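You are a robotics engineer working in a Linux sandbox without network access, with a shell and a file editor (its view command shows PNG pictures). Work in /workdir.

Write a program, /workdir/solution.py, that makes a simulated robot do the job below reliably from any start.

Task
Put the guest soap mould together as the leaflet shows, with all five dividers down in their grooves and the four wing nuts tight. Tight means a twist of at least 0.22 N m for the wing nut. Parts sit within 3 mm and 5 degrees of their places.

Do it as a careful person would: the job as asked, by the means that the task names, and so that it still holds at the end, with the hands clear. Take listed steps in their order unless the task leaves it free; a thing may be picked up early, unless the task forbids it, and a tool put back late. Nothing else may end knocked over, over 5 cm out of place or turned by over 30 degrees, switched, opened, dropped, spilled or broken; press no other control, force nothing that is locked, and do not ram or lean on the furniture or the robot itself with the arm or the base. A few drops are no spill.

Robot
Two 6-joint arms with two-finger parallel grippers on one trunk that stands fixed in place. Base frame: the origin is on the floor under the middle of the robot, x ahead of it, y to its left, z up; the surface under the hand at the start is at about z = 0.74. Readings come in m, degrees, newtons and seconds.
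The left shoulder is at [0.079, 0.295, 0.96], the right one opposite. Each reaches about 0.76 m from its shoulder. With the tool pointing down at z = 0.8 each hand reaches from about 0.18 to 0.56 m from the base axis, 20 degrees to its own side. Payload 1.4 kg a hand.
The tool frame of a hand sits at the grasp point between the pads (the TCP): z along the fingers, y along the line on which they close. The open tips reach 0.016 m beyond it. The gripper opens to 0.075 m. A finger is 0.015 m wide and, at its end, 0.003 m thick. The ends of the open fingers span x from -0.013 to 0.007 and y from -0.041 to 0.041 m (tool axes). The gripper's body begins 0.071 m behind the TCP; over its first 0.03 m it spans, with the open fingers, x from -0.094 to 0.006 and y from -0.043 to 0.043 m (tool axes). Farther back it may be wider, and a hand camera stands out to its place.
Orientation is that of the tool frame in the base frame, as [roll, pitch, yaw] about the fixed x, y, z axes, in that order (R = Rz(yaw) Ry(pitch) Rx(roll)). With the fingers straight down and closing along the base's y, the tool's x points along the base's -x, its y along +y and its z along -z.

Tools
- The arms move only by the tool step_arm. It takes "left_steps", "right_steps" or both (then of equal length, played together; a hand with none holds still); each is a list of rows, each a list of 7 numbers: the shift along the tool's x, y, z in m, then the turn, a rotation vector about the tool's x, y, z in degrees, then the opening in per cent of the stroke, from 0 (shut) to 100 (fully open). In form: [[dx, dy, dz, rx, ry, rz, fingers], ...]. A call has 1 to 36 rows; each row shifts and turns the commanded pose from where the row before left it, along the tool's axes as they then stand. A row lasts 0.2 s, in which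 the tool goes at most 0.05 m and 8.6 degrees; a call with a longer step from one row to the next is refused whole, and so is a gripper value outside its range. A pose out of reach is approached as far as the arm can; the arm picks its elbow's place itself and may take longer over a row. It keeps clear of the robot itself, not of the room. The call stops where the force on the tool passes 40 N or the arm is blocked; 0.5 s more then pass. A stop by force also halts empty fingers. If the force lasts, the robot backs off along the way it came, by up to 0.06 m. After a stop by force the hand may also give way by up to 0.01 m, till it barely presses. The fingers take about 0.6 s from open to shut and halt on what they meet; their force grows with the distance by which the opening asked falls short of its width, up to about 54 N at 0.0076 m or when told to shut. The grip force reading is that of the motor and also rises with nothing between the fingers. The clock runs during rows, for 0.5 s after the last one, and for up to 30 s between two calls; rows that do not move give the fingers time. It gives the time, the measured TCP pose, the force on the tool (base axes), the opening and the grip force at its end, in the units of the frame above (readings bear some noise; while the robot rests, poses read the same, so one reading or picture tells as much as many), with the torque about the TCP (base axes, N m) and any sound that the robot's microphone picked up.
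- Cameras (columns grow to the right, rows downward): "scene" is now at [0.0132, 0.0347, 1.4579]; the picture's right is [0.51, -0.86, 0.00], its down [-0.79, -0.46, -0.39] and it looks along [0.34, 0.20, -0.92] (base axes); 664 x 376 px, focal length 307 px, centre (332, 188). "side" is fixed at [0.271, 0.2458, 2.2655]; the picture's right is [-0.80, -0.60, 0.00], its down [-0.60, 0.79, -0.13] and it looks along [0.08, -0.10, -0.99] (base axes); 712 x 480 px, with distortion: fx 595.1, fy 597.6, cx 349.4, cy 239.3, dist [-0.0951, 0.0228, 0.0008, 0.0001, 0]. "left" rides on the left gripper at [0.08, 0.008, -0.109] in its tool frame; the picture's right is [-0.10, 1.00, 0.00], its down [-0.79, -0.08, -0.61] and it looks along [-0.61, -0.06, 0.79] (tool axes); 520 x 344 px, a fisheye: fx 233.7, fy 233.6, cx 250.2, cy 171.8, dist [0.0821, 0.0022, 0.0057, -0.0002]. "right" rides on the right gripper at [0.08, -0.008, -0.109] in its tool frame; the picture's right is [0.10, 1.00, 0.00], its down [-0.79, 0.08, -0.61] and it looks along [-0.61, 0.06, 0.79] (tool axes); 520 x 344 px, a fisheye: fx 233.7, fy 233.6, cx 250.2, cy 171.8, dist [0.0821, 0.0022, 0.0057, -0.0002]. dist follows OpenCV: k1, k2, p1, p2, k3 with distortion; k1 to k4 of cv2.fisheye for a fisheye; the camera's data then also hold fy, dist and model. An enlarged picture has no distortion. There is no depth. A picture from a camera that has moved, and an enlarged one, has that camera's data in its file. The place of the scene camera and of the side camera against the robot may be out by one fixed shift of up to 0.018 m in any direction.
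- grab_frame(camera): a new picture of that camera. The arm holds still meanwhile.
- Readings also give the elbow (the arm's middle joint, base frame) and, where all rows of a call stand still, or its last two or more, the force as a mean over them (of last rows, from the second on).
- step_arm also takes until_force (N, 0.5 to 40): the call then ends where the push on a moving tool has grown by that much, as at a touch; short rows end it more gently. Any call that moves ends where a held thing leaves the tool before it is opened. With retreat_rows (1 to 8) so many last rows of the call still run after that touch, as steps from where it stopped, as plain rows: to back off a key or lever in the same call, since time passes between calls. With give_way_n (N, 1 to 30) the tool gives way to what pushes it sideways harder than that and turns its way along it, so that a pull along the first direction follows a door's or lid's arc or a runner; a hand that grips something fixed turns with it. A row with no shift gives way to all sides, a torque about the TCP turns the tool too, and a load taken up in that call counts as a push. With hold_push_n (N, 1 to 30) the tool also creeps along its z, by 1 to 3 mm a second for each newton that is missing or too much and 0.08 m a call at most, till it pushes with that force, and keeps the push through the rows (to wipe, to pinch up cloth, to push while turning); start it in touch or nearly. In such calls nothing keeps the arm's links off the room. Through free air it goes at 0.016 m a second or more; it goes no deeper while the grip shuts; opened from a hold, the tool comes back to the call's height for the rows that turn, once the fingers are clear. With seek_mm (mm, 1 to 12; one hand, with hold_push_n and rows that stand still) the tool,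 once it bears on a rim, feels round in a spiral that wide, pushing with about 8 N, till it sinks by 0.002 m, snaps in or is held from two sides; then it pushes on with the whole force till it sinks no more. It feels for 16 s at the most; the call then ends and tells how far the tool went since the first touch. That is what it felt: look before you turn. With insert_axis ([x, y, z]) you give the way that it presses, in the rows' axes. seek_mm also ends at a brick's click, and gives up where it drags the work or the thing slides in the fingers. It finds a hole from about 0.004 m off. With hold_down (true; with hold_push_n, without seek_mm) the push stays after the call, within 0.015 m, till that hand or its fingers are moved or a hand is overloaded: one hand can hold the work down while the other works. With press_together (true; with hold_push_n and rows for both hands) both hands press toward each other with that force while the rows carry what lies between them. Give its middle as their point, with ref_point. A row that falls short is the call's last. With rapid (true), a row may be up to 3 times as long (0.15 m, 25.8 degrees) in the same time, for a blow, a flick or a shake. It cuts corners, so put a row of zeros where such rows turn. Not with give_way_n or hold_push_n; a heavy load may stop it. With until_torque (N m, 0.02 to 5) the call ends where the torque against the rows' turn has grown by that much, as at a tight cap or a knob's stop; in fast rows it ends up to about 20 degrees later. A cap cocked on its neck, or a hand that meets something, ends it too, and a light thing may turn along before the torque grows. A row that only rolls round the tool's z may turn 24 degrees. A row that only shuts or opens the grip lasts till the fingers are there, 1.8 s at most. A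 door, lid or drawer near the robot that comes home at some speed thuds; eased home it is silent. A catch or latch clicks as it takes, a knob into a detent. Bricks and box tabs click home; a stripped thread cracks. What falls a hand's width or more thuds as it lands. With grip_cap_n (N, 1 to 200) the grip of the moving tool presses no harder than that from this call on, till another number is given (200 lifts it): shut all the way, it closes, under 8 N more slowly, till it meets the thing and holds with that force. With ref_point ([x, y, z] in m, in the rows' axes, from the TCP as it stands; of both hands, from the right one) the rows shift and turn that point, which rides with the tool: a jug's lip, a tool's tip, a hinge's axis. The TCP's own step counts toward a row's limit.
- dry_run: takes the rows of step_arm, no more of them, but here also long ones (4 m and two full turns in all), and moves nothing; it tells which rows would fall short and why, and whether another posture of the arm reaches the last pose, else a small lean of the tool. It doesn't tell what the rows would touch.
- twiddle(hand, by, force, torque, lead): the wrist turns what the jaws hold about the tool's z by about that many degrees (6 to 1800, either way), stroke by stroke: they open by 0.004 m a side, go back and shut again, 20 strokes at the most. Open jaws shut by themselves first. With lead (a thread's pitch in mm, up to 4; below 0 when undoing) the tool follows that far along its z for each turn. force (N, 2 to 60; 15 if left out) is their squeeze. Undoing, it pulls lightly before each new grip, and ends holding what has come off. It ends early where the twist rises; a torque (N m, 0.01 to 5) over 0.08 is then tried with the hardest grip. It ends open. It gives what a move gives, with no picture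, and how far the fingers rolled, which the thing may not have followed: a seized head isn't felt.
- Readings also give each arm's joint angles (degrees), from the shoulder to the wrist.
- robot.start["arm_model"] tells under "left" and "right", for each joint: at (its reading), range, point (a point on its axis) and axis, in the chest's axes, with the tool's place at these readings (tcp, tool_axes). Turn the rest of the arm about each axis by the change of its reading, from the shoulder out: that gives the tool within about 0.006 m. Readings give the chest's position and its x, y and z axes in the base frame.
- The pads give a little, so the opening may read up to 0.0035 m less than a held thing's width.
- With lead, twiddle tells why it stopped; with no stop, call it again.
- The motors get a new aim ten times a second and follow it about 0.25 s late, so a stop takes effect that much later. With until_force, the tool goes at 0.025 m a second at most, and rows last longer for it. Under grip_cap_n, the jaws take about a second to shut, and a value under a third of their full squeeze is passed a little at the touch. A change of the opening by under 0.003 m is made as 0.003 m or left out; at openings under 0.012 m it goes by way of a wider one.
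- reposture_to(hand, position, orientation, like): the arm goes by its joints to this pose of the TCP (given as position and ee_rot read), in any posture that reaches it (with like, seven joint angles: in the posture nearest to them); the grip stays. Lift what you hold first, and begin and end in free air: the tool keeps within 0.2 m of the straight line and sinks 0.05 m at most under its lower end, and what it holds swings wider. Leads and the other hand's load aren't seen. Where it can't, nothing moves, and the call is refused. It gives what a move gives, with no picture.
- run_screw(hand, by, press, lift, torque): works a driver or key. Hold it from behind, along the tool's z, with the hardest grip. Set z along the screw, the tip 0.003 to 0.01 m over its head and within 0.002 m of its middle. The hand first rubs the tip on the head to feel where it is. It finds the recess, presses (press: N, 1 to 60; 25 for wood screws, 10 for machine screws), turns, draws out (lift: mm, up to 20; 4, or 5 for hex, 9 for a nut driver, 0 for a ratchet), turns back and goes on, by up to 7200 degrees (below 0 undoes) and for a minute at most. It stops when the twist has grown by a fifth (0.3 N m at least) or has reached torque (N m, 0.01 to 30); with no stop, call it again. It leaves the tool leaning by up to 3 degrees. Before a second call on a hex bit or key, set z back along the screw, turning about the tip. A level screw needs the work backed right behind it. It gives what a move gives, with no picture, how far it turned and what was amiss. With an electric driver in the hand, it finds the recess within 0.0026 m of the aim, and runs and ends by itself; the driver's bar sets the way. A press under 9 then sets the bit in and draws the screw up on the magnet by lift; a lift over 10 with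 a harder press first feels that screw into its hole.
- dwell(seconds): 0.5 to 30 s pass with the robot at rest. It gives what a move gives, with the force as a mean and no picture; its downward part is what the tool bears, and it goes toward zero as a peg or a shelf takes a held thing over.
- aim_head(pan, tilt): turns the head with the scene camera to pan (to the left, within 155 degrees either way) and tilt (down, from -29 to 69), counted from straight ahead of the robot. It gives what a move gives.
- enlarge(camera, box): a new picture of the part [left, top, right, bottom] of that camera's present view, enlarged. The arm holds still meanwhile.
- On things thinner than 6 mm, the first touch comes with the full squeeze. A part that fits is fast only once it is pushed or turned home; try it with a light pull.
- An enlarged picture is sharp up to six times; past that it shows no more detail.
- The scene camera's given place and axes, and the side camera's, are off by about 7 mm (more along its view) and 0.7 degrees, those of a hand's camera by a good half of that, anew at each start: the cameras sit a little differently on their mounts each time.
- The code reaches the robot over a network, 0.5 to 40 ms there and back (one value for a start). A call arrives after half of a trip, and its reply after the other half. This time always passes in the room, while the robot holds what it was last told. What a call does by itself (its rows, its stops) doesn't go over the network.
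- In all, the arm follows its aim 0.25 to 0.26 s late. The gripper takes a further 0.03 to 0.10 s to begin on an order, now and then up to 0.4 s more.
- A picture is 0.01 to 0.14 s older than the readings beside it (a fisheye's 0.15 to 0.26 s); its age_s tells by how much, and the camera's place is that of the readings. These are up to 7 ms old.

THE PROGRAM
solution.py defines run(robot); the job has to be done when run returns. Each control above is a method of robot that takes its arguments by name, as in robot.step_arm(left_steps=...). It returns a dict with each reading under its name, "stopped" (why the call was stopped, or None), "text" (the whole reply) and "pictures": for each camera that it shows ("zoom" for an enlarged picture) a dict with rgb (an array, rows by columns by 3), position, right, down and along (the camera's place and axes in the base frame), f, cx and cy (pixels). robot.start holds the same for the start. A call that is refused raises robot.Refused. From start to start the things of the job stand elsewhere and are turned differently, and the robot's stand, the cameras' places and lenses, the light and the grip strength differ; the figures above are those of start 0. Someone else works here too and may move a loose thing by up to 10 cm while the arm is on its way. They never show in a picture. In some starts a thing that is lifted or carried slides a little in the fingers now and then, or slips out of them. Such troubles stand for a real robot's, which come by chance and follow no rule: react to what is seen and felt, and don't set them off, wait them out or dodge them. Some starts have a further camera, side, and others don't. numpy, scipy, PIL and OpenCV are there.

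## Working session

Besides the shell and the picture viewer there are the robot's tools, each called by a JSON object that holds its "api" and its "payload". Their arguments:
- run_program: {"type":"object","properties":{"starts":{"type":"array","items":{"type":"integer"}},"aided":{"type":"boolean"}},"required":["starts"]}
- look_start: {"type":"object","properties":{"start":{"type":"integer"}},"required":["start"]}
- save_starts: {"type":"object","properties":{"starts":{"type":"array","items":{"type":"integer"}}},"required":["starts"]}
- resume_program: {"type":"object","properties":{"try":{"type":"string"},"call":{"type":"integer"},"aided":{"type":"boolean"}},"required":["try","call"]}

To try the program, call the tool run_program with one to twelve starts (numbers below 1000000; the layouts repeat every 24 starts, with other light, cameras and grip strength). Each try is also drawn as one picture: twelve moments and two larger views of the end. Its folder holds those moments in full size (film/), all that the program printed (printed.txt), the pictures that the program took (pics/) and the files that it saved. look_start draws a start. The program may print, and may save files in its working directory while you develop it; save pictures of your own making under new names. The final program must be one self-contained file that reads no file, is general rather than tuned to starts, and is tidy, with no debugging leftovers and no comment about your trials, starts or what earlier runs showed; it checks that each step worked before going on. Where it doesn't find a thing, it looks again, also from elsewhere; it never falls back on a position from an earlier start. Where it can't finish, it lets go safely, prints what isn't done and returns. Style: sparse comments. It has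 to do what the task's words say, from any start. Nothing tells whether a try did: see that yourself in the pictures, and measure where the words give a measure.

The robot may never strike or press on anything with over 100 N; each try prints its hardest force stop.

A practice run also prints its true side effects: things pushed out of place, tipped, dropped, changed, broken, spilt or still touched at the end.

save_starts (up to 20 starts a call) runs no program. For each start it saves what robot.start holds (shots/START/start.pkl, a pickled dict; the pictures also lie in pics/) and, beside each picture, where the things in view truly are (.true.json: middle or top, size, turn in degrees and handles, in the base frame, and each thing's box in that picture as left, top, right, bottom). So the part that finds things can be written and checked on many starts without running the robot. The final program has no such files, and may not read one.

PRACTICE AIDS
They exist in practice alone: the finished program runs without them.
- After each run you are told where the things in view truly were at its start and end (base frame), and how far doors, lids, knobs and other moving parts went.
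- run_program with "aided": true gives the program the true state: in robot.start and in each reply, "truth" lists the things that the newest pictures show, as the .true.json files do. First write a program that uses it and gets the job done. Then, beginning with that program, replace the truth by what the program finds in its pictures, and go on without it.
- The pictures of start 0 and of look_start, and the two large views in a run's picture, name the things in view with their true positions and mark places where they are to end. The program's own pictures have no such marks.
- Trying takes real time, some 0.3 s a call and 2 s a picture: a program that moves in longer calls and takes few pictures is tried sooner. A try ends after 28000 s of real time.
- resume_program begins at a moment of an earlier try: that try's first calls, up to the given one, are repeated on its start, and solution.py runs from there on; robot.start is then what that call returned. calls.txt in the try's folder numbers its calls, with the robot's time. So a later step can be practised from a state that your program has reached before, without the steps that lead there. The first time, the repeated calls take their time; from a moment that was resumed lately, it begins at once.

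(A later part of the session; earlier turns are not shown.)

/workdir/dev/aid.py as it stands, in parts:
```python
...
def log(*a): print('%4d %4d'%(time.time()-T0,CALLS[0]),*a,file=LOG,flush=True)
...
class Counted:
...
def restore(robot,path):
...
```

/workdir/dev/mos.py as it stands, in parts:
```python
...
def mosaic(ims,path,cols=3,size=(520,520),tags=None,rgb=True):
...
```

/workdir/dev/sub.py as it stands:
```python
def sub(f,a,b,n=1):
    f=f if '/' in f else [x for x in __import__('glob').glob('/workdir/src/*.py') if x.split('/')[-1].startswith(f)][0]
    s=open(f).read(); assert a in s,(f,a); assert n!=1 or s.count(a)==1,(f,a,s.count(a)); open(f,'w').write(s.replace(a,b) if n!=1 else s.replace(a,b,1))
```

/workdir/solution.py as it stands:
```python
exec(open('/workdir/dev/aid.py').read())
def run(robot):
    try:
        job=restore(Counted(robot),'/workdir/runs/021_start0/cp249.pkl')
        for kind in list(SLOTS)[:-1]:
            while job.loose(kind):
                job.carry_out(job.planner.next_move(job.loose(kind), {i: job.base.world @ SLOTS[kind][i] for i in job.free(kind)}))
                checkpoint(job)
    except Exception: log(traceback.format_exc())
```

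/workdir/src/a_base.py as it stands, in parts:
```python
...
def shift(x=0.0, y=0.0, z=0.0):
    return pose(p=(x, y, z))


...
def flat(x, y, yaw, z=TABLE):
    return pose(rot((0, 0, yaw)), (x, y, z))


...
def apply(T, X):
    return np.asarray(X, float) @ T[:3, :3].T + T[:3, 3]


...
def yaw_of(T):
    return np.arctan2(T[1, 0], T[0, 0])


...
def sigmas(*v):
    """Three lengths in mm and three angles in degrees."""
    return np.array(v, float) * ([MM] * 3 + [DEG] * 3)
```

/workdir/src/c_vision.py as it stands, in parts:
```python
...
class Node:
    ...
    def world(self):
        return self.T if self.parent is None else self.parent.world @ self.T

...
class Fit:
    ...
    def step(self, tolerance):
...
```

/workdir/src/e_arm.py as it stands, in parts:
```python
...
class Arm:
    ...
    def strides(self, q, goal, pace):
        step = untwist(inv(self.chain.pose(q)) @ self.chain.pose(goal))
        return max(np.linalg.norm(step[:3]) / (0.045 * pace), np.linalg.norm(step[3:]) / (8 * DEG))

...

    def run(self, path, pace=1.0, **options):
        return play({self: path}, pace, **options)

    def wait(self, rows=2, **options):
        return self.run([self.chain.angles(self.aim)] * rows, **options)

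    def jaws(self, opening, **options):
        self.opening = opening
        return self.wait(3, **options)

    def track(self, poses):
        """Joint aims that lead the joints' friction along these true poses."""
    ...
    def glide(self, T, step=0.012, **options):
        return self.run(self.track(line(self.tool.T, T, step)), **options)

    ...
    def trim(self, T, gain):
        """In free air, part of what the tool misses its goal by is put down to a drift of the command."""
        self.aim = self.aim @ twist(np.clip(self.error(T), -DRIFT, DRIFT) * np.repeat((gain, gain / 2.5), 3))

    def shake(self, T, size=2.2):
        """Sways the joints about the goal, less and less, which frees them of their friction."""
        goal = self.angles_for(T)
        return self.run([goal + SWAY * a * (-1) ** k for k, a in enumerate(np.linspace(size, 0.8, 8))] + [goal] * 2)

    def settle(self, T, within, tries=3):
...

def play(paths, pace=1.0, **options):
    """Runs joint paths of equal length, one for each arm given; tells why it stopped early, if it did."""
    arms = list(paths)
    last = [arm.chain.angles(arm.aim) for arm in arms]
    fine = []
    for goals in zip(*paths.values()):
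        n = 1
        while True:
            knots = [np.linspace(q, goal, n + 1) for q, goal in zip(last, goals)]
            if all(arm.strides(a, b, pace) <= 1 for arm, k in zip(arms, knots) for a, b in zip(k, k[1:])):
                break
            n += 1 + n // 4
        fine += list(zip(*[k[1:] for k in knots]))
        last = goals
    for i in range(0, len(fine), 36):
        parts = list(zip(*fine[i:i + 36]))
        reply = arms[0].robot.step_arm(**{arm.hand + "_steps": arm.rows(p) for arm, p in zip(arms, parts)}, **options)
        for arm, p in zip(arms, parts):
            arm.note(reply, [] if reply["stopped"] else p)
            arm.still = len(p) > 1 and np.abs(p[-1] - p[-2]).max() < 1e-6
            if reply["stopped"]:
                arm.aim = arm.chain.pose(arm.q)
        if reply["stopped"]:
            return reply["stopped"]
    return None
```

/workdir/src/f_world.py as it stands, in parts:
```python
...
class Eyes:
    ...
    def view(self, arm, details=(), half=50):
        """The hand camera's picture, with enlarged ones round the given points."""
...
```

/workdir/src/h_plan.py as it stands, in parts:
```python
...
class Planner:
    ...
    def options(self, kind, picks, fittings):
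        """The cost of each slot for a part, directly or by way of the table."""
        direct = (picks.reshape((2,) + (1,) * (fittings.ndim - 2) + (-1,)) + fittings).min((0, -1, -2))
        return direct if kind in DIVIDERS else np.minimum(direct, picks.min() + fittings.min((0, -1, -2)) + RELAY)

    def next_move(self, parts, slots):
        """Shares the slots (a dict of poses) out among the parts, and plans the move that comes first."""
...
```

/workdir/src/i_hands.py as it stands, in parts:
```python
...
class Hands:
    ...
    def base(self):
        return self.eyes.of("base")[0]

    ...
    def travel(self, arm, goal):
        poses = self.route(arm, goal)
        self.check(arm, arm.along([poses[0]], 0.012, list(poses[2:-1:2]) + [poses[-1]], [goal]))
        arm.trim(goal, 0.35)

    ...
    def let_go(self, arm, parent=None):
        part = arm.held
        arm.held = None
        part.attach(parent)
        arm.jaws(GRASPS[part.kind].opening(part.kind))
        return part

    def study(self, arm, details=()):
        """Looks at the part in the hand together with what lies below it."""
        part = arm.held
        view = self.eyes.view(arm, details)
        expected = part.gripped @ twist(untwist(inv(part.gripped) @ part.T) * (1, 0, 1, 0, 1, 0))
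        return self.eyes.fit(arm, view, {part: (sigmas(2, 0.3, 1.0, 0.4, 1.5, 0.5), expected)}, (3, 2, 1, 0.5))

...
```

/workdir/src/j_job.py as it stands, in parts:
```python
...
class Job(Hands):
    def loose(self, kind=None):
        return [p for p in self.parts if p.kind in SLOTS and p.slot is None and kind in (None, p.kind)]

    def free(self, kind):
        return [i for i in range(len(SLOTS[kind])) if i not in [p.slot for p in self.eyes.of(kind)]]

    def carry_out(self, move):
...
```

```bash
cd /workdir; cat runs/025_start0/log.txt | cut -c1-170
```

```text
   0  249 MOVE yellow>0 r c0.2 dx14 l-18
   5  251   . fit1 r [-0.3  0.1 -1.3  0.1 -0.2 -0.1] lo:1.00/17 ra:0.96/85 ye:0.99/176 bl:0.89/110 bl:0.67/62 bl:0.87/95
   6  252    reach [ 1.32 -0.01  2.69  0.41  0.14 -0.24] [ 1.32 -0.01  2.69  0.41  0.14 -0.24] [0.3 0.1 1. ]
   8  254   . fit2 r [-0.5 -0.2 -0.1 -0.1  0.1  0.1] lo:1.00/20 ra:0.95/75 ye:0.85/153 bl:0.90/90 bl:0.56/47 bl:0.79/81
  12  257    reach [ 2.24 -0.23  3.    0.26  0.32 -0.23] [ 2.49 -1.6   2.58  0.28  0.48 -0.35] [ 0.3  0.9 -0.1]
  13  258 took yellow [ 2.49 -0.    2.58  0.    0.48 -0.  ] width 0.0021 54.6
  24  263   . fit3 r [ 0.9 -0.6  1.3  0.2  0.   0.1] lo:0.59/104 lo:0.75/165 sh:0.74/89 sh:0.41/7 ye:0.75/100 ye:0.81/92
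  24  263   .    held change [ 0.6   0.1  -0.02  0.14 -0.67 -0.03] sd [0.56 0.2  0.98 0.15 0.45 0.15] 0.75/100
  36  264   lowered [ 2.7  -0.29 -0.81 30.43 32.33] [ 1.6  2.7 -0.6]
  43  266   down [ 0.81 -1.14 -1.08 -1.08 -1.21] [-0.1  0.4  0.2]
  48  271   . fit4 r [ 0.5  0.5  1.6  0.   0.1 -0. ] lo:0.47/75 lo:0.76/135 sh:0.53/29 ye:0.96/121 ye:0.87/76
  48  271   placed yellow [-0.46 -0.02 -0.08  0.23  0.09  0.55] (np.float64(0.9603174603174603), 121)
  48  271 checkpoint
  49  271 MOVE blue>1 r c0.6 dx0 l-10
  53  273   . fit5 r [-0.6  0.3 -0.7 -0.1 -0.   0.1] ra:0.96/115 bl:1.00/110 bl:0.92/87 bl:0.87/109
  54  274    reach [-0.83  0.62 -0.6   0.02 -0.24 -0.07] [-0.83  0.62 -0.6   0.02 -0.24 -0.07] [0.  0.7 0.9]
  55  276   . fit6 r [-0.3 -0.  -0.6 -0.   0.   0. ] ra:0.96/109 bl:0.93/102 bl:0.94/101 bl:0.79/98
  56  277    reach [ 0.16  0.65 -0.9   0.19 -0.2  -0.  ] [ 0.16  0.65 -0.9   0.19 -0.2  -0.  ] [-0.5 -0.5  0. ]
  57  278 took blue [ 0.16  0.   -0.9   0.   -0.2  -0.  ] width 0.0021 53.9
  67  283   . fit7 r [ 1.3 -0.6  0.9  0.6  0.2  0. ] ba:0.99/139 lo:0.79/215 lo:0.72/101 sh:0.65/77 sh:0.80/56 ba:0.86/119 ye:0.73/72 ye:0.81/100 bl:0.67/83
  67  283   .    held change [ 0.36  0.17 -0.03  0.09 -0.5   0.18] sd [0.3  0.2  0.98 0.17 0.41 0.17] 0.67/83
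  79  284   lowered [ 1.32 -1.29 -1.06 33.14 34.64] [1.8 2.7 0. ]
  86  286   down [ 0.45 -0.13 -0.2  -0.53 -0.97] [0.3 2.8 1.2]
  91  291   . fit8 r [0.  0.4 1.  0.1 0.1 0. ] ba:1.00/40 lo:0.82/136 lo:0.74/102 sh:0.63/51 sh:0.85/61 ba:0.85/94 ye:0.95/92 ye:0.90/86 bl:0.96/74
  91  291   placed blue [-0.22 -0.08 -0.47  0.09  0.24  0.1 ] (np.float64(0.961038961038961), 74)
  91  291 checkpoint
  91  291 MOVE blue>0 r c0.8 dx0 l-18
  95  293   . fit9 r [-0.6  0.  -1.2 -0.1 -0.1  0. ] ra:0.91/145 bl:0.98/122 bl:0.93/91
  96  294    reach [ 0.15  0.18 -1.7   0.16  0.21 -0.18] [ 0.15  0.18 -1.7   0.16  0.21 -0.18] [1.7 0.  0.2]
  97  296   . fit10 r [ 0.1 -0.4 -0.1  0.  -0.  -0. ] ra:0.78/121 bl:0.90/112 bl:0.95/104
  98  297    reach [-0.09  0.03  0.07  0.06  0.15  0.03] [-0.09  0.03  0.07  0.06  0.15  0.03] [-0.5  0.1  0. ]
 100  298 took blue [-0.09  0.    0.07  0.    0.15  0.  ] width 0.0021 53.5
 110  303   . fit11 r [-0.2 -0.1  0.6  0.1 -0.   0. ] ba:0.25/5 lo:0.76/152 lo:0.80/115 sh:0.83/67 sh:0.78/64 ba:0.92/66 ye:0.79/75 ye:0.89/124 bl:0.58/49 bl:0.74/98
 110  303   .    held change [ 0.71  0.23 -0.05  0.02 -0.77  0.23] sd [0.38 0.18 0.97 0.14 0.42 0.15] 0.74/98
 123  304   lowered [ 3.2   0.44  0.47 30.66 32.16] [2.4 3.1 0.2]
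 130  306   down [ 1.78  1.71  1.04 -0.89 -1.33] [0.8 0.3 1.3]
 135  311   . fit12 r [ 0.7 -0.4  1.  -0.1 -0.1  0.1] lo:0.77/101 lo:0.80/98 sh:0.78/56 sh:0.88/64 ba:0.94/139 ye:0.82/74 ye:0.82/47 bl:0.66/48 bl:0.88/86
 135  311   placed blue [-0.01  0.57  0.38  0.07  0.11 -0.01] (np.float64(0.8775510204081632), 86)
 135  311 checkpoint
 136  311 MOVE blue>2 r c2.1 dx44 l-18
 139  313   . fit13 r [-0.1  0.1 -0.3 -0.1 -0.1  0. ] ra:0.95/161 bl:1.00/123
 140  314    reach [ 0.14  1.66  1.33 -0.2  -0.    0.02] [ 0.14  1.66  1.33 -0.2  -0.    0.02] [-0.6  1.2  0.3]
 142  316   . fit14 r [ 0.2  0.5 -0.2 -0.  -0.   0.1] ra:0.94/140 bl:1.00/122 nu:0.52/42
 144  318    reach [ 2.6  -0.17  2.55  0.1   0.18 -0.13] [-0.18  0.16  1.    0.05  0.27 -0.12] [ 0.  -0.7 -0.6]
 145  319 took blue [-0.18  0.    1.    0.    0.27 -0.  ] width 0.0021 53.8
 155  324   . fit15 r [ 0.1 -0.4  1.   0.  -0.1 -0. ] ba:0.19/18 lo:0.78/189 lo:0.91/88 sh:0.82/56 sh:0.84/92 ba:0.99/71 ye:0.86/62 ye:0.70/59 bl:0.63/44 bl:0.51/60 bl:0.
 155  324   .    held change [0.32 0.12 0.07 0.03 0.48 0.02] sd [0.6  0.24 0.95 0.19 0.5  0.23] 0.78/69
 167  325   lowered [ 3.71  0.38  0.18 37.32 36.79] [0.6 3.2 0.8]
 175  327   down [ 0.7   0.84  0.43 -0.01 -0.36] [-1.3 -2.3 -0.6]
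 180  332   . fit16 r [-0.5 -0.4  1.  -0.  -0.1  0.1] ba:0.42/37 lo:0.88/166 lo:0.95/97 sh:0.95/36 sh:0.83/44 ba:0.98/145 ye:0.86/73 ye:0.65/30 bl:0.62/40 bl:0.70/40 bl:0
 180  332   placed blue [-0.37  0.3  -0.64 -0.28 -0.17  0.04] (np.float64(0.9714285714285714), 68)
 180  332 checkpoint
 181  332 MOVE bar>1 l c0.0 dx0 l-10
 188  335   . fit17 l [-0.   0.  -0.3 -0.   0.  -0. ] ba:1.00/118
 189  336    reach [-1.46  0.3   0.45  0.03 -0.41 -0.08] [-1.46  0.3   0.45  0.03 -0.41 -0.08] [ 0.1 -0.4  0.7]
 190  338   . fit18 l [ 0.1 -0.3  0.3  0.   0.   0. ] ba:1.00/118
 191  339    reach [-0.62 -0.38  0.04 -0.01 -0.38  0.04] [-0.62 -0.38  0.04 -0.01 -0.38  0.04] [-0.8  0.1  0.6]
 192  340 took bar [-0.62 -0.    0.04 -0.   -0.38  0.  ] width 0.029 54.4
 200  345   . fit19 l [ 0.   0.2 -0.1 -0.1  0.   0. ] ba:1.00/27 lo:0.80/74 lo:0.84/86 sh:1.00/27 ba:0.98/124 ye:0.92/83 ye:0.90/98 bl:0.81/42 bl:0.90/35 bl:0.70/51
 200  345   .    held change [ 0.48  0.11  0.2  -0.06 -0.16 -0.01] sd [0.25 0.1  0.21 0.38 0.16 0.06] 0.98/124
 203  347   above [-0.85 -1.04 -0.76 30.25 29.7 ]
 204  348   pressed [-0.91 -0.28 -0.3  17.33 17.32] [ 0.8 -0.6  0.3]
 210  350   down [-0.1   0.21 -0.09  0.24 -0.2 ] [-0.2 -0.1  1.6]
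 215  355   . fit20 l [ 0.2 -0.2 -0.1  0.  -0.   0. ] ba:1.00/24 lo:0.66/57 lo:0.80/84 sh:1.00/32 sh:0.70/30 ba:0.94/104 ye:0.91/87 ye:0.92/93 bl:0.73/40 bl:0.79/23 bl:0.
 215  355   placed bar [ 0.16  0.48 -0.27 -0.14 -0.07  0.02] (np.float64(0.9369369369369369), 104)
 215  355 checkpoint
 215  355 MOVE bar>0 r c0.0 dx0 l-10
 225  359   . fit21 r [ 2.   1.7  0.1 -0.2  0.1  0.1] ba:0.73/16 lo:0.77/48 sh:0.78/36 ba:0.91/122 ye:0.73/41 ye:0.77/61 nu:0.50/53
 226  360    reach [-0.23 -0.01  0.37  0.14 -0.02  0.04] [-0.23 -0.01  0.37  0.14 -0.02  0.04] [-0.3 -0.5  0.6]
 228  362   . fit22 r [ 0.1 -0.1 -0.2 -0.1  0.1 -0.1] ba:0.76/16 lo:0.92/44 sh:0.90/38 ba:0.99/134 ye:0.53/20 ye:0.83/48 nu:0.82/71 nu:0.56/55 nu:0.66/84
 230  364    reach [ 0.57  1.93  0.18 -0.25  0.02  0.16] [ 0.69 -0.57 -0.84 -0.07 -0.1  -0.36] [-0.4 -1.1  0.4]
 231  365 took bar [ 0.69 -0.   -0.84 -0.   -0.1  -0.  ] width 0.029 54.2
 241  370   . fit23 r [ 0.2 -0.1  0.1  0.3 -0.1  0.1] ba:0.97/61 lo:0.80/126 lo:0.89/84 ba:1.00/61 ba:0.97/143 ra:0.94/101 ye:0.98/96 ye:0.97/96 bl:0.57/43 bl:0.72/53 bl:
 241  370   .    held change [ 1.13  0.06  0.72 -0.04 -0.4  -0.23] sd [0.12 0.11 0.24 0.38 0.16 0.06] 0.97/143
 243  371   above [-0.76  0.71  0.72 29.95 30.  ]
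 244  372   pressed [-1.08 -0.17  0.09 16.85 17.31] [-0.5  0.  -0.4]
 251  374   down [-0.28  0.13  0.75  0.19  0.75] [ 0.  -0.1  1.8]
 257  379   . fit24 r [ 0.3 -0.1  0.6  0.1  0.   0. ] ba:0.98/58 lo:0.82/111 lo:0.88/89 sh:0.79/34 ba:1.00/65 ba:0.95/115 ra:0.98/99 ye:0.96/95 ye:0.93/91 bl:0.61/44 bl:0
 257  379   placed bar [ 0.61 -0.02 -0.59  0.08  0.96 -0.09] (np.float64(0.9504132231404959), 115)
 257  379 checkpoint
```

```bash
cd /workdir; python3 - <<'E'
exec(open('/workdir/dev/sub.py').read())
sub('e_','np.linalg.norm(step[3:]) / (8 * DEG))','np.linalg.norm(step[3:]) / (8 * DEG * max(pace, 1)))')
sub('e_','''def play(paths, pace=1.0, **options):
    """Runs joint paths of equal length, one for each arm given; tells why it stopped early, if it did."""
    arms = list(paths)
''','''def play(paths, **options):
    """Runs joint paths of equal length, one for each arm given; tells why it stopped early, if it did."""
    arms, pace = list(paths), 3 if options.get("rapid") else 1
''')
sub('e_','''    def run(self, path, pace=1.0, **options):
        return play({self: path}, pace, **options)''','''    def run(self, path, **options):
        return play({self: path}, **options)''')
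E
cat > dev/exp_nut2.py <<'E'
exec(open('/workdir/dev/aid.py').read())
def screw(self, move):
    arm, nut = move.arm, move.part
    stud = STUDS[move.slot]; yaw = yaw_of(move.goal)
    def aim(z, angle=0.0):
        tip = apply(self.base.world, stud)
        return flat(*tip[:2], yaw - angle*DEG, tip[2] + z*MM) @ inv(nut.T)
    def off(): return (nut.world[:3, 3] - apply(self.base.world, stud))/MM
    def ang(): return ((yaw - yaw_of(nut.world))/DEG+90)%360-90
    def st(tag): log('  ',tag,off(),'%.1f'%ang(),arm.force,arm.torque,arm.width)
    self.travel(arm, aim(14)); arm.shake(aim(12)); arm.trim(aim(12),0.7)
    self.study(arm, [nut.middle])
    arm.glide(aim(4),0.003); arm.settle(aim(4), sigmas(0.7, 0.7, 2, 1, 1, 1), 5); st('above')
    self.study(arm, [nut.middle]); st('seen')
    arm.glide(aim(-8), 0.002); st('pressed')
    z=-3.5
    for stroke in range(22):
        if stroke<2: arm.run(arm.track([aim(z-4,a) for a in np.arange(7.5,181,7.5)]))
        elif stroke<9: arm.run(arm.track([aim(z,a) for a in np.arange(22.5,181,22.5)]),rapid=True)
        else:
            stop=arm.run(arm.track([aim(z,a) for a in np.arange(7.5,181,7.5)]),until_torque=0.12)
            if stop:
                log(arm.reply['text'][:200]); arm.wait(3); st('stopped'); a0=ang()
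                for k in range(1,30):
                    arm.run(arm.track([aim(z,a0+k*1.5)]*4)); st('extra %.1f'%(k*1.5))
                    if abs(arm.torque[2])>0.42: break
                arm.run(arm.track([aim(z,ang())]*3)); st('relaxed')
                break
        st('stroke %d'%stroke)
        if stroke==1:
            arm.run(arm.track([aim(z+6,180)]*4)); st('pulled'); arm.run(arm.track([aim(z,180)]*2))
        z=max(z-0.5,-10)
        arm.opening=0.056
        arm.run(arm.track([aim(z,180)]*2+[aim(z,a) for a in np.arange(157.5,-1,-22.5)]),rapid=True); st('back')
        if stroke in (1,5,8):
            v=self.eyes.view(arm,[nut.middle]); mosaic([p.rgb.astype(np.uint8) for p in v.pictures],f'nut{stroke}.jpg',cols=2,size=(700,520))
        arm.jaws(0); st('shut')
    nut.slot = move.slot
    self.let_go(arm, self.base)
    nut.nominal = nut.T = flat(*stud[:2], yaw_of(nut.T), SLOTS["nut"][0][2, 3])
    arm.glide(shift(z=0.04) @ arm.tool.T, 0.008)
    self.eyes.fit(arm, self.eyes.view(arm, [nut.middle]))
Hands.screw=screw
def run(robot):
    try:
        job=restore(Counted(robot),'/workdir/runs/025_start0/cp379.pkl'); kind='nut'
        job.carry_out(job.planner.next_move(job.loose(kind), {i: job.base.world @ SLOTS[kind][i] for i in job.free(kind)}))
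    except Exception: log(traceback.format_exc())
E
echo "exec(open('/workdir/dev/exp_nut2.py').read())" > solution.py; tail -3 runs/025_start0/calls.txt
```

```text
377 693.4 s step_arm
378 694.3 s step_arm
379 694.4 s grab_frame
```

{"api": "resume_program", "payload": {"try": "025_start0", "call": 379}}

```text
start 0: the program ran to its end; ended at 857 s after 97 calls; force stops 0; side effects: none; picture: runs/026_start0/film.png
truly, at the start (base frame, m): mould base middle [0.442, 0.121, 0.783], turned -95.0 degrees; long mould wall middle [0.577, 0.408, 0.761], turned 26.0 degrees; short mould wall middle [0.306, 0.439, 0.761], turned -172.0 degrees; clamp bar middle [0.252, 0.156, 0.747], turned -87.0 degrees; long mould wall middle [0.32, 0.311, 0.761], turned 173.0 degrees; short mould wall middle [0.288, 0.5, 0.761], turned 3.0 degrees; clamp bar middle [0.307, 0.13, 0.747], turned -89.0 degrees; long divider middle [0.501, -0.039, 0.771], turned -1.0 degrees; long divider middle [0.5, -0.074, 0.771], turned -1.0 degrees; short divider middle [0.5, -0.109, 0.771], turned -1.0 degrees; short divider middle [0.499, -0.144, 0.771], turned -1.0 degrees; short divider middle [0.499, -0.179, 0.771], turned -1.0 degrees; wing nut middle [0.361, -0.067, 0.749], turned 155.0 degrees; wing nut middle [0.355, -0.139, 0.749], turned -99.0 degrees; wing nut middle [0.581, 0.019, 0.749], turned -132.0 degrees; wing nut middle [0.294, -0.086, 0.749], turned -4.0 degrees
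truly, at the end (base frame, m): mould base middle [0.303, 0.128, 0.783], turned -88.0 degrees; long mould wall middle [0.23, 0.126, 0.781], turned -88.0 degrees; short mould wall middle [0.3, 0.219, 0.781], turned -178.0 degrees; clamp bar middle [0.298, 0.235, 0.809], turned 2.0 degrees; long mould wall middle [0.375, 0.131, 0.781], turned 92.0 degrees; short mould wall middle [0.307, 0.038, 0.781], turned 2.0 degrees; clamp bar middle [0.306, 0.02, 0.812], turned 2.0 degrees; long divider middle [0.325, 0.129, 0.785], turned 92.0 degrees; long divider middle [0.282, 0.128, 0.785], turned 92.0 degrees; short divider middle [0.305, 0.085, 0.785], turned 2.0 degrees; short divider middle [0.298, -0.023, 0.774], turned -63.0 degrees; short divider middle [0.302, 0.172, 0.815], turned 2.0 degrees; wing nut middle [0.361, -0.067, 0.749], turned 154.0 degrees; wing nut middle [0.41, 0.019, 0.749], turned -32.0 degrees; wing nut middle [0.581, 0.019, 0.749], turned -132.0 degrees; wing nut middle [0.294, -0.087, 0.749], turned -10.0 degrees
```

```bash
cd /workdir; cat runs/026_start0/log.txt | cut -c1-190
```

```text
 342  379 MOVE nut>0 r c0.7 dx0 l-12
 348  382   . fit1 r [ 0.2  0.4 -0.1  0.2 -0.   0. ] lo:0.52/12 lo:0.68/15 ba:0.28/9 ra:0.91/153 nu:0.77/158
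 349  382   . fit2 r [-0.   0.1  0.1  0.  -0.   0. ] lo:0.74/17 ba:0.34/11 ra:0.91/153 nu:0.89/184
 352  383    reach [-0.19 -0.12  0.19  0.16 -0.12 -0.08] [-0.19 -0.12  0.19  0.16 -0.12 -0.08] [-0.8 -1.   0.7]
 355  386   . fit3 r [-0.1  0.  -0.   0.1 -0.1 -0. ] ba:0.48/13 ra:0.93/151 nu:0.92/206
 355  386   . fit4 r [-0.   0.   0.1  0.  -0.  -0. ] ba:0.52/14 ra:0.93/151 nu:0.93/208
 357  387    reach [-0.21  0.7  -0.54  0.   -0.01 -0.07] [-0.21  0.7  -0.54  0.   -0.01 -0.07] [-0.2 -0.5  0.5]
 358  388 took nut [-0.21  0.   -0.54  0.   -0.01 -0.  ] width 0.0136 53.8
 372  393   . fit5 r [ 0.9 -0.   1.   0.1 -0.   0. ] ba:0.29/46 lo:0.32/12 lo:0.91/157 ba:0.83/29 ba:0.44/70 ye:0.74/26 bl:0.00/0 nu:0.94/186
 372  393   .    held change [0.61 0.01 1.36 0.11 0.29 0.13] sd [0.52 0.07 0.52 0.32 0.49 0.2 ] 0.94/186
 379  395    above [-0.22 -0.5   3.  ] -0.0 [ 0.8 -0.1 -0.5] [-0.05  0.   -0.01] 0.0136
 382  397   . fit6 r [-0.3  0.2  0.2  0.  -0.1 -0. ] ba:0.40/65 lo:0.38/15 lo:0.90/164 ba:0.84/27 ba:0.35/55 ye:0.85/29 bl:0.00/0 nu:0.95/189
 382  397   .    held change [-0.43 -0.07  0.4   0.1   0.25  0.08] sd [0.49 0.07 0.48 0.32 0.45 0.2 ] 0.95/189
 382  397    seen [-0.81 -0.21  3.18] -0.1 [ 0.8 -0.1 -0.5] [-0.05  0.   -0.01] 0.0136
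 386  398    pressed [ 0.83  1.54 -2.38] 0.0 [ 0.1 -0.2  3.3] [-0.02  0.    0.02] 0.0136
 397  399    stroke 0 [ 2.33  1.22 -1.14] 179.8 [-1.6 -1.3  1.7] [-0.02  0.    0.02] 0.0136
 401  400    back [ 2.    1.45 -1.06] 0.0 [-0.8  0.6 -0.3] [-0.03 -0.01 -0.03] 0.0556
 403  401    shut [-0.57 -0.74 -1.45] -0.1 [-1.2  -1.47 -0.08] [-0.03  0.    0.  ] 0.0
 413  402    stroke 1 [ 1.96  2.83 -4.53] 180.2 [-2.2 -2.8 -0.7] [0.01 0.   0.03] 0.0
 415  403    pulled [0.01 1.01 3.25] 179.6 [ 0.4  -0.16 -0.96] [ 0.02 -0.01  0.  ] 0.0
 420  405    back [ 2.51  0.5  -2.05] 0.1 [ 0.9 -0.7  0.4] [-0.01  0.01  0.  ] 0.0563
 424  409    shut [ 0.45 -0.39 -1.44] 0.1 [-0.44 -0.85  0.34] [-0.04 -0.02  0.  ] 0.0
 427  410    stroke 2 [ 0.83  1.36 -1.07] 180.0 [-2.3 -2.   0.4] [0.06 0.04 0.02] 0.0
 430  411    back [ 1.85  0.51 -2.77] 0.2 [-0.2 -0.3 -0.5] [ 0.   -0.01 -0.04] 0.056
 432  412    shut [ 0.31 -0.2  -1.64] -0.2 [-1.12 -1.14  0.37] [ 0.01 -0.01 -0.02] 0.0
 437  413    stroke 3 [ 1.36  2.71 -2.81] 180.1 [-2.9 -2.3  0.2] [0.05 0.01 0.06] 0.0
 440  414    back [ 2.17 -0.09 -3.38] 0.0 [-1.7 -1.7  1.2] [-0.02 -0.01  0.01] 0.0563
 443  415    shut [ 0.22 -0.92 -3.37] -0.0 [-0.85 -1.21  0.13] [-0.02 -0.02  0.02] 0.0049
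 449  416    stroke 4 [ 0.33 -1.27 -3.93] 179.3 [-2.9 -2.9  0.2] [ 0.03 -0.07  0.15] 0.0049
 452  417    back [ 2.4   0.57 -3.75] 0.1 [-0.6  0.5  0.2] [-0.05 -0.01 -0.04] 0.056
 456  418    shut [ 1.14 -0.77 -3.17] 0.1 [-0.2  -0.6   1.08] [-0.04 -0.01  0.  ] 0.0049
 461  419    stroke 5 [ 0.11 -0.3  -3.38] 179.4 [-0.9  0.4  0.8] [-0.01  0.    0.12] 0.0049
 465  420    back [ 1.2   0.04 -3.63] -0.2 [-2.1 -2.8 -0.6] [ 0.01 -0.01 -0.02] 0.0563
 470  424    shut [2.31 1.15 0.14] -0.2 [-0.8  -0.99  0.47] [-0.06  0.01  0.  ] 0.0
 474  425    stroke 6 [ 1.49  1.65 -1.92] 180.0 [-0.5  0.2  1.4] [-0.04 -0.03  0.05] 0.0
 478  426    back [ 1.03 -0.14 -4.  ] -0.1 [-2.1 -2.   0.1] [ 0.02 -0.06  0.  ] 0.0563
 481  427    shut [ 0.69 -0.19 -4.54] 0.0 [-0.89 -1.36  0.31] [-0.07  0.09  0.02] 0.0049
 486  428    stroke 7 [ 0.37  0.89 -4.36] 179.2 [0.3 1.  2.6] [-0.03 -0.01  0.17] 0.0049
 490  429    back [ 1.36 -0.12 -4.72] 0.1 [ 0.  -0.5  0.1] [ 0.03  0.   -0.02] 0.0556
 493  430    shut [ 1.11 -0.21 -4.92] 0.0 [-1.15 -2.4  -0.06] [0.03 0.04 0.  ] 0.0049
 499  431    stroke 8 [ 0.06  1.03 -4.62] 179.1 [-0.3 -0.8  0.4] [-0.04  0.03  0.1 ] 0.0049
 504  432    back [-0.75  0.88 -5.41] -0.2 [-0.5 -2.1 -0.2] [-0.01 -0.02 -0.02] 0.0563
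 510  436    shut [-0.32  1.57 -5.88] -0.3 [-1.09 -1.35  0.35] [-0.07  0.06 -0.01] 0.0049
 534  437    stroke 9 [ 0.58  0.57 -5.71] 179.4 [ 0.1  0.9 -0.5] [-0.08 -0.02  0.14] 0.0049
 539  438    back [ 2.12  0.42 -5.28] -0.1 [-1.5 -1.9 -0.6] [ 0.02 -0.07 -0.04] 0.0556
 542  439    shut [ 1.22 -0.33 -5.52] -0.1 [-0.1  -1.15  0.42] [-0.03  0.02 -0.02] 0.0049
 547  440   ! step_arm stopped in row 6 (right hand): the torque grew by the amount asked; the commanded pose is now the measured one []
 547  440 clock: 810.7
left_position: [0.1073, 0.5296, 1.0165]
left_ee_rot: [-179.4, 0.0, -108.0]
left_force: [-0.6, -0.7, 0.2]
left_torque: [-0.02, 0.01, -0.01]
left_gripper_width: 0.042
left_grip_force: 0.0
l
 549  441    stopped [ 1.16 -0.43 -4.98] 27.0 [-0.37 -0.11 -0.06] [0.   0.08 0.03] 0.0049
 553  442    extra 1.5 [ 0.71 -0.23 -5.64] 27.7 [ 0.24 -0.84  2.37] [0.01 0.09 0.09] 0.0049
 555  443    extra 3.0 [ 1.1  -0.75 -5.61] 29.3 [0.88 0.51 3.29] [-0.05  0.07  0.09] 0.0049
 558  444    extra 4.5 [ 0.82 -0.01 -5.65] 30.6 [1.34 0.29 4.57] [-0.02  0.1   0.14] 0.0049
 561  445    extra 6.0 [ 1.26 -0.71 -5.72] 32.0 [-0.77 -0.56  2.14] [-0.01  0.08  0.13] 0.0049
 565  446    extra 7.5 [ 0.59  0.02 -5.66] 33.7 [1.33 0.77 5.09] [-0.05  0.14  0.07] 0.0049
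 568  447    extra 9.0 [ 1.16 -0.66 -5.73] 35.2 [-0.03 -0.46  2.48] [-0.06  0.08  0.11] 0.0049
 570  448    extra 10.5 [ 0.38  0.08 -5.47] 36.8 [1.31 0.34 2.99] [-0.03  0.11  0.07] 0.0049
 573  449    extra 12.0 [ 1.23 -0.63 -5.64] 38.7 [0.98 0.49 3.98] [-0.02  0.09  0.01] 0.0049
 577  450    extra 13.5 [ 0.49  0.11 -5.58] 39.4 [ 0.61 -0.52  2.8 ] [-0.01  0.12  0.06] 0.0049
 580  451    extra 15.0 [ 1.13 -0.5  -5.56] 41.5 [1.54 1.36 4.6 ] [-0.03  0.1   0.06] 0.0049
 583  452    extra 16.5 [ 0.55  0.18 -5.7 ] 43.0 [1.22 0.32 4.53] [-0.04  0.14  0.1 ] 0.0049
 585  453    extra 18.0 [ 1.07 -0.28 -5.55] 44.7 [0.87 0.71 2.9 ] [-0.02  0.09  0.05] 0.0049
 588  454    extra 19.5 [ 0.39  0.24 -5.51] 46.1 [ 0.77 -0.18  1.46] [0.   0.04 0.  ] 0.0049
 592  455    extra 21.0 [ 1.15 -0.49 -5.76] 47.4 [0.49 0.59 3.24] [-0.02  0.01  0.1 ] 0.0053
 595  456    extra 22.5 [ 0.49  0.19 -5.6 ] 48.5 [0.46 0.18 1.95] [-0.02  0.04  0.07] 0.0053
 598  457    extra 24.0 [ 1.35 -0.4  -5.38] 50.0 [0.33 1.2  3.3 ] [-0.05  0.03  0.06] 0.0053
 601  458    extra 25.5 [ 0.69  0.12 -5.81] 51.3 [ 0.18 -0.68  3.37] [-0.02  0.02  0.08] 0.0053
 604  459    extra 27.0 [ 1.12 -0.29 -5.79] 52.8 [-0.2  -0.19  2.8 ] [-0.05  0.    0.1 ] 0.0049
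 607  460    extra 28.5 [ 0.62  0.07 -5.72] 54.5 [ 0.1  -0.05  2.71] [0.01 0.05 0.11] 0.0049
 611  461    extra 30.0 [ 1.2  -0.41 -5.9 ] 55.8 [0.27 0.5  2.65] [-0.01  0.02  0.14] 0.0049
 614  462    extra 31.5 [ 0.93  0.29 -5.53] 57.2 [1.22 0.51 3.9 ] [0.01 0.1  0.12] 0.0049
 617  463    extra 33.0 [ 1.51 -0.38 -5.8 ] 58.7 [0.25 1.19 3.79] [-0.01  0.06  0.16] 0.0049
 620  464    extra 34.5 [ 0.81  0.18 -5.84] 60.2 [ 0.93 -0.19  3.47] [-0.02  0.12  0.17] 0.0049
 623  465    extra 36.0 [ 1.47 -0.32 -5.91] 62.1 [0.23 0.96 3.56] [-0.03  0.08  0.09] 0.0049
 626  466    extra 37.5 [ 0.62  0.39 -6.05] 63.7 [0.82 0.24 4.14] [0.03 0.1  0.07] 0.0049
 629  467    extra 39.0 [ 1.39 -0.23 -5.82] 65.2 [-0.43 -0.27  2.81] [0.02 0.07 0.08] 0.0049
 633  468    extra 40.5 [ 1.01  0.41 -5.75] 66.5 [0.52 0.15 4.05] [0.01 0.09 0.06] 0.0049
 636  469    extra 42.0 [ 1.    0.13 -5.74] 68.3 [ 0.23 -0.32  2.68] [0.03 0.07 0.09] 0.0049
 638  470    extra 43.5 [ 0.73  0.65 -5.66] 69.5 [1.06 0.38 4.79] [0.03 0.08 0.06] 0.0049
 641  471    relaxed [ 1.03  0.32 -6.05] 69.4 [-0.47  0.1   3.27] [0.01 0.06 0.02] 0.0049
 649  476   . fit7 r [ 0.3 -0.1  0.4  0.2 -0.1 -0. ] ba:0.38/24 lo:0.70/90 lo:0.77/84 sh:0.00/0 ba:0.95/57 ba:0.51/102 ra:0.94/95 ye:0.79/87 ye:0.64/67 bl:0.37/14 bl:0.00/0 bl:0.10/5 nu:0.28
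```

```bash
cd /workdir; python3 -c "
import cv2,numpy as np
a=cv2.imread('runs/026_start0/fit006.jpg'); b=cv2.imread('runs/026_start0/nut1.jpg')
c=np.zeros((520,1800,3),np.uint8); c[:,:1400]=b
cv2.imwrite('pics/m.jpg',np.vstack([a,c]))"; diff <(head -379 runs/026_start0/calls.txt) <(head -379 runs/025_start0/calls.txt) | head -20; diff <(head -249 runs/021_start0/calls.txt) <(head -249 runs/025_start0/calls.txt) | head
```

```text
264,283c264,283
< 264 476.2 s step_arm
< 265 478.2 s step_arm
< 266 480.8 s step_arm
< 267 481.7 s step_arm
< 268 483.1 s step_arm
< 269 484.9 s step_arm
< 270 485.8 s step_arm
< 271 485.8 s grab_frame
< 272 490.9 s step_arm
< 273 490.9 s grab_frame
< 274 492.9 s step_arm
< 275 493.9 s step_arm
< 276 493.9 s grab_frame
< 277 495.7 s step_arm
< 278 497.0 s step_arm
< 279 498.6 s step_arm
< 280 502.6 s step_arm
< 281 505.1 s step_arm
< 282 505.1 s grab_frame
```

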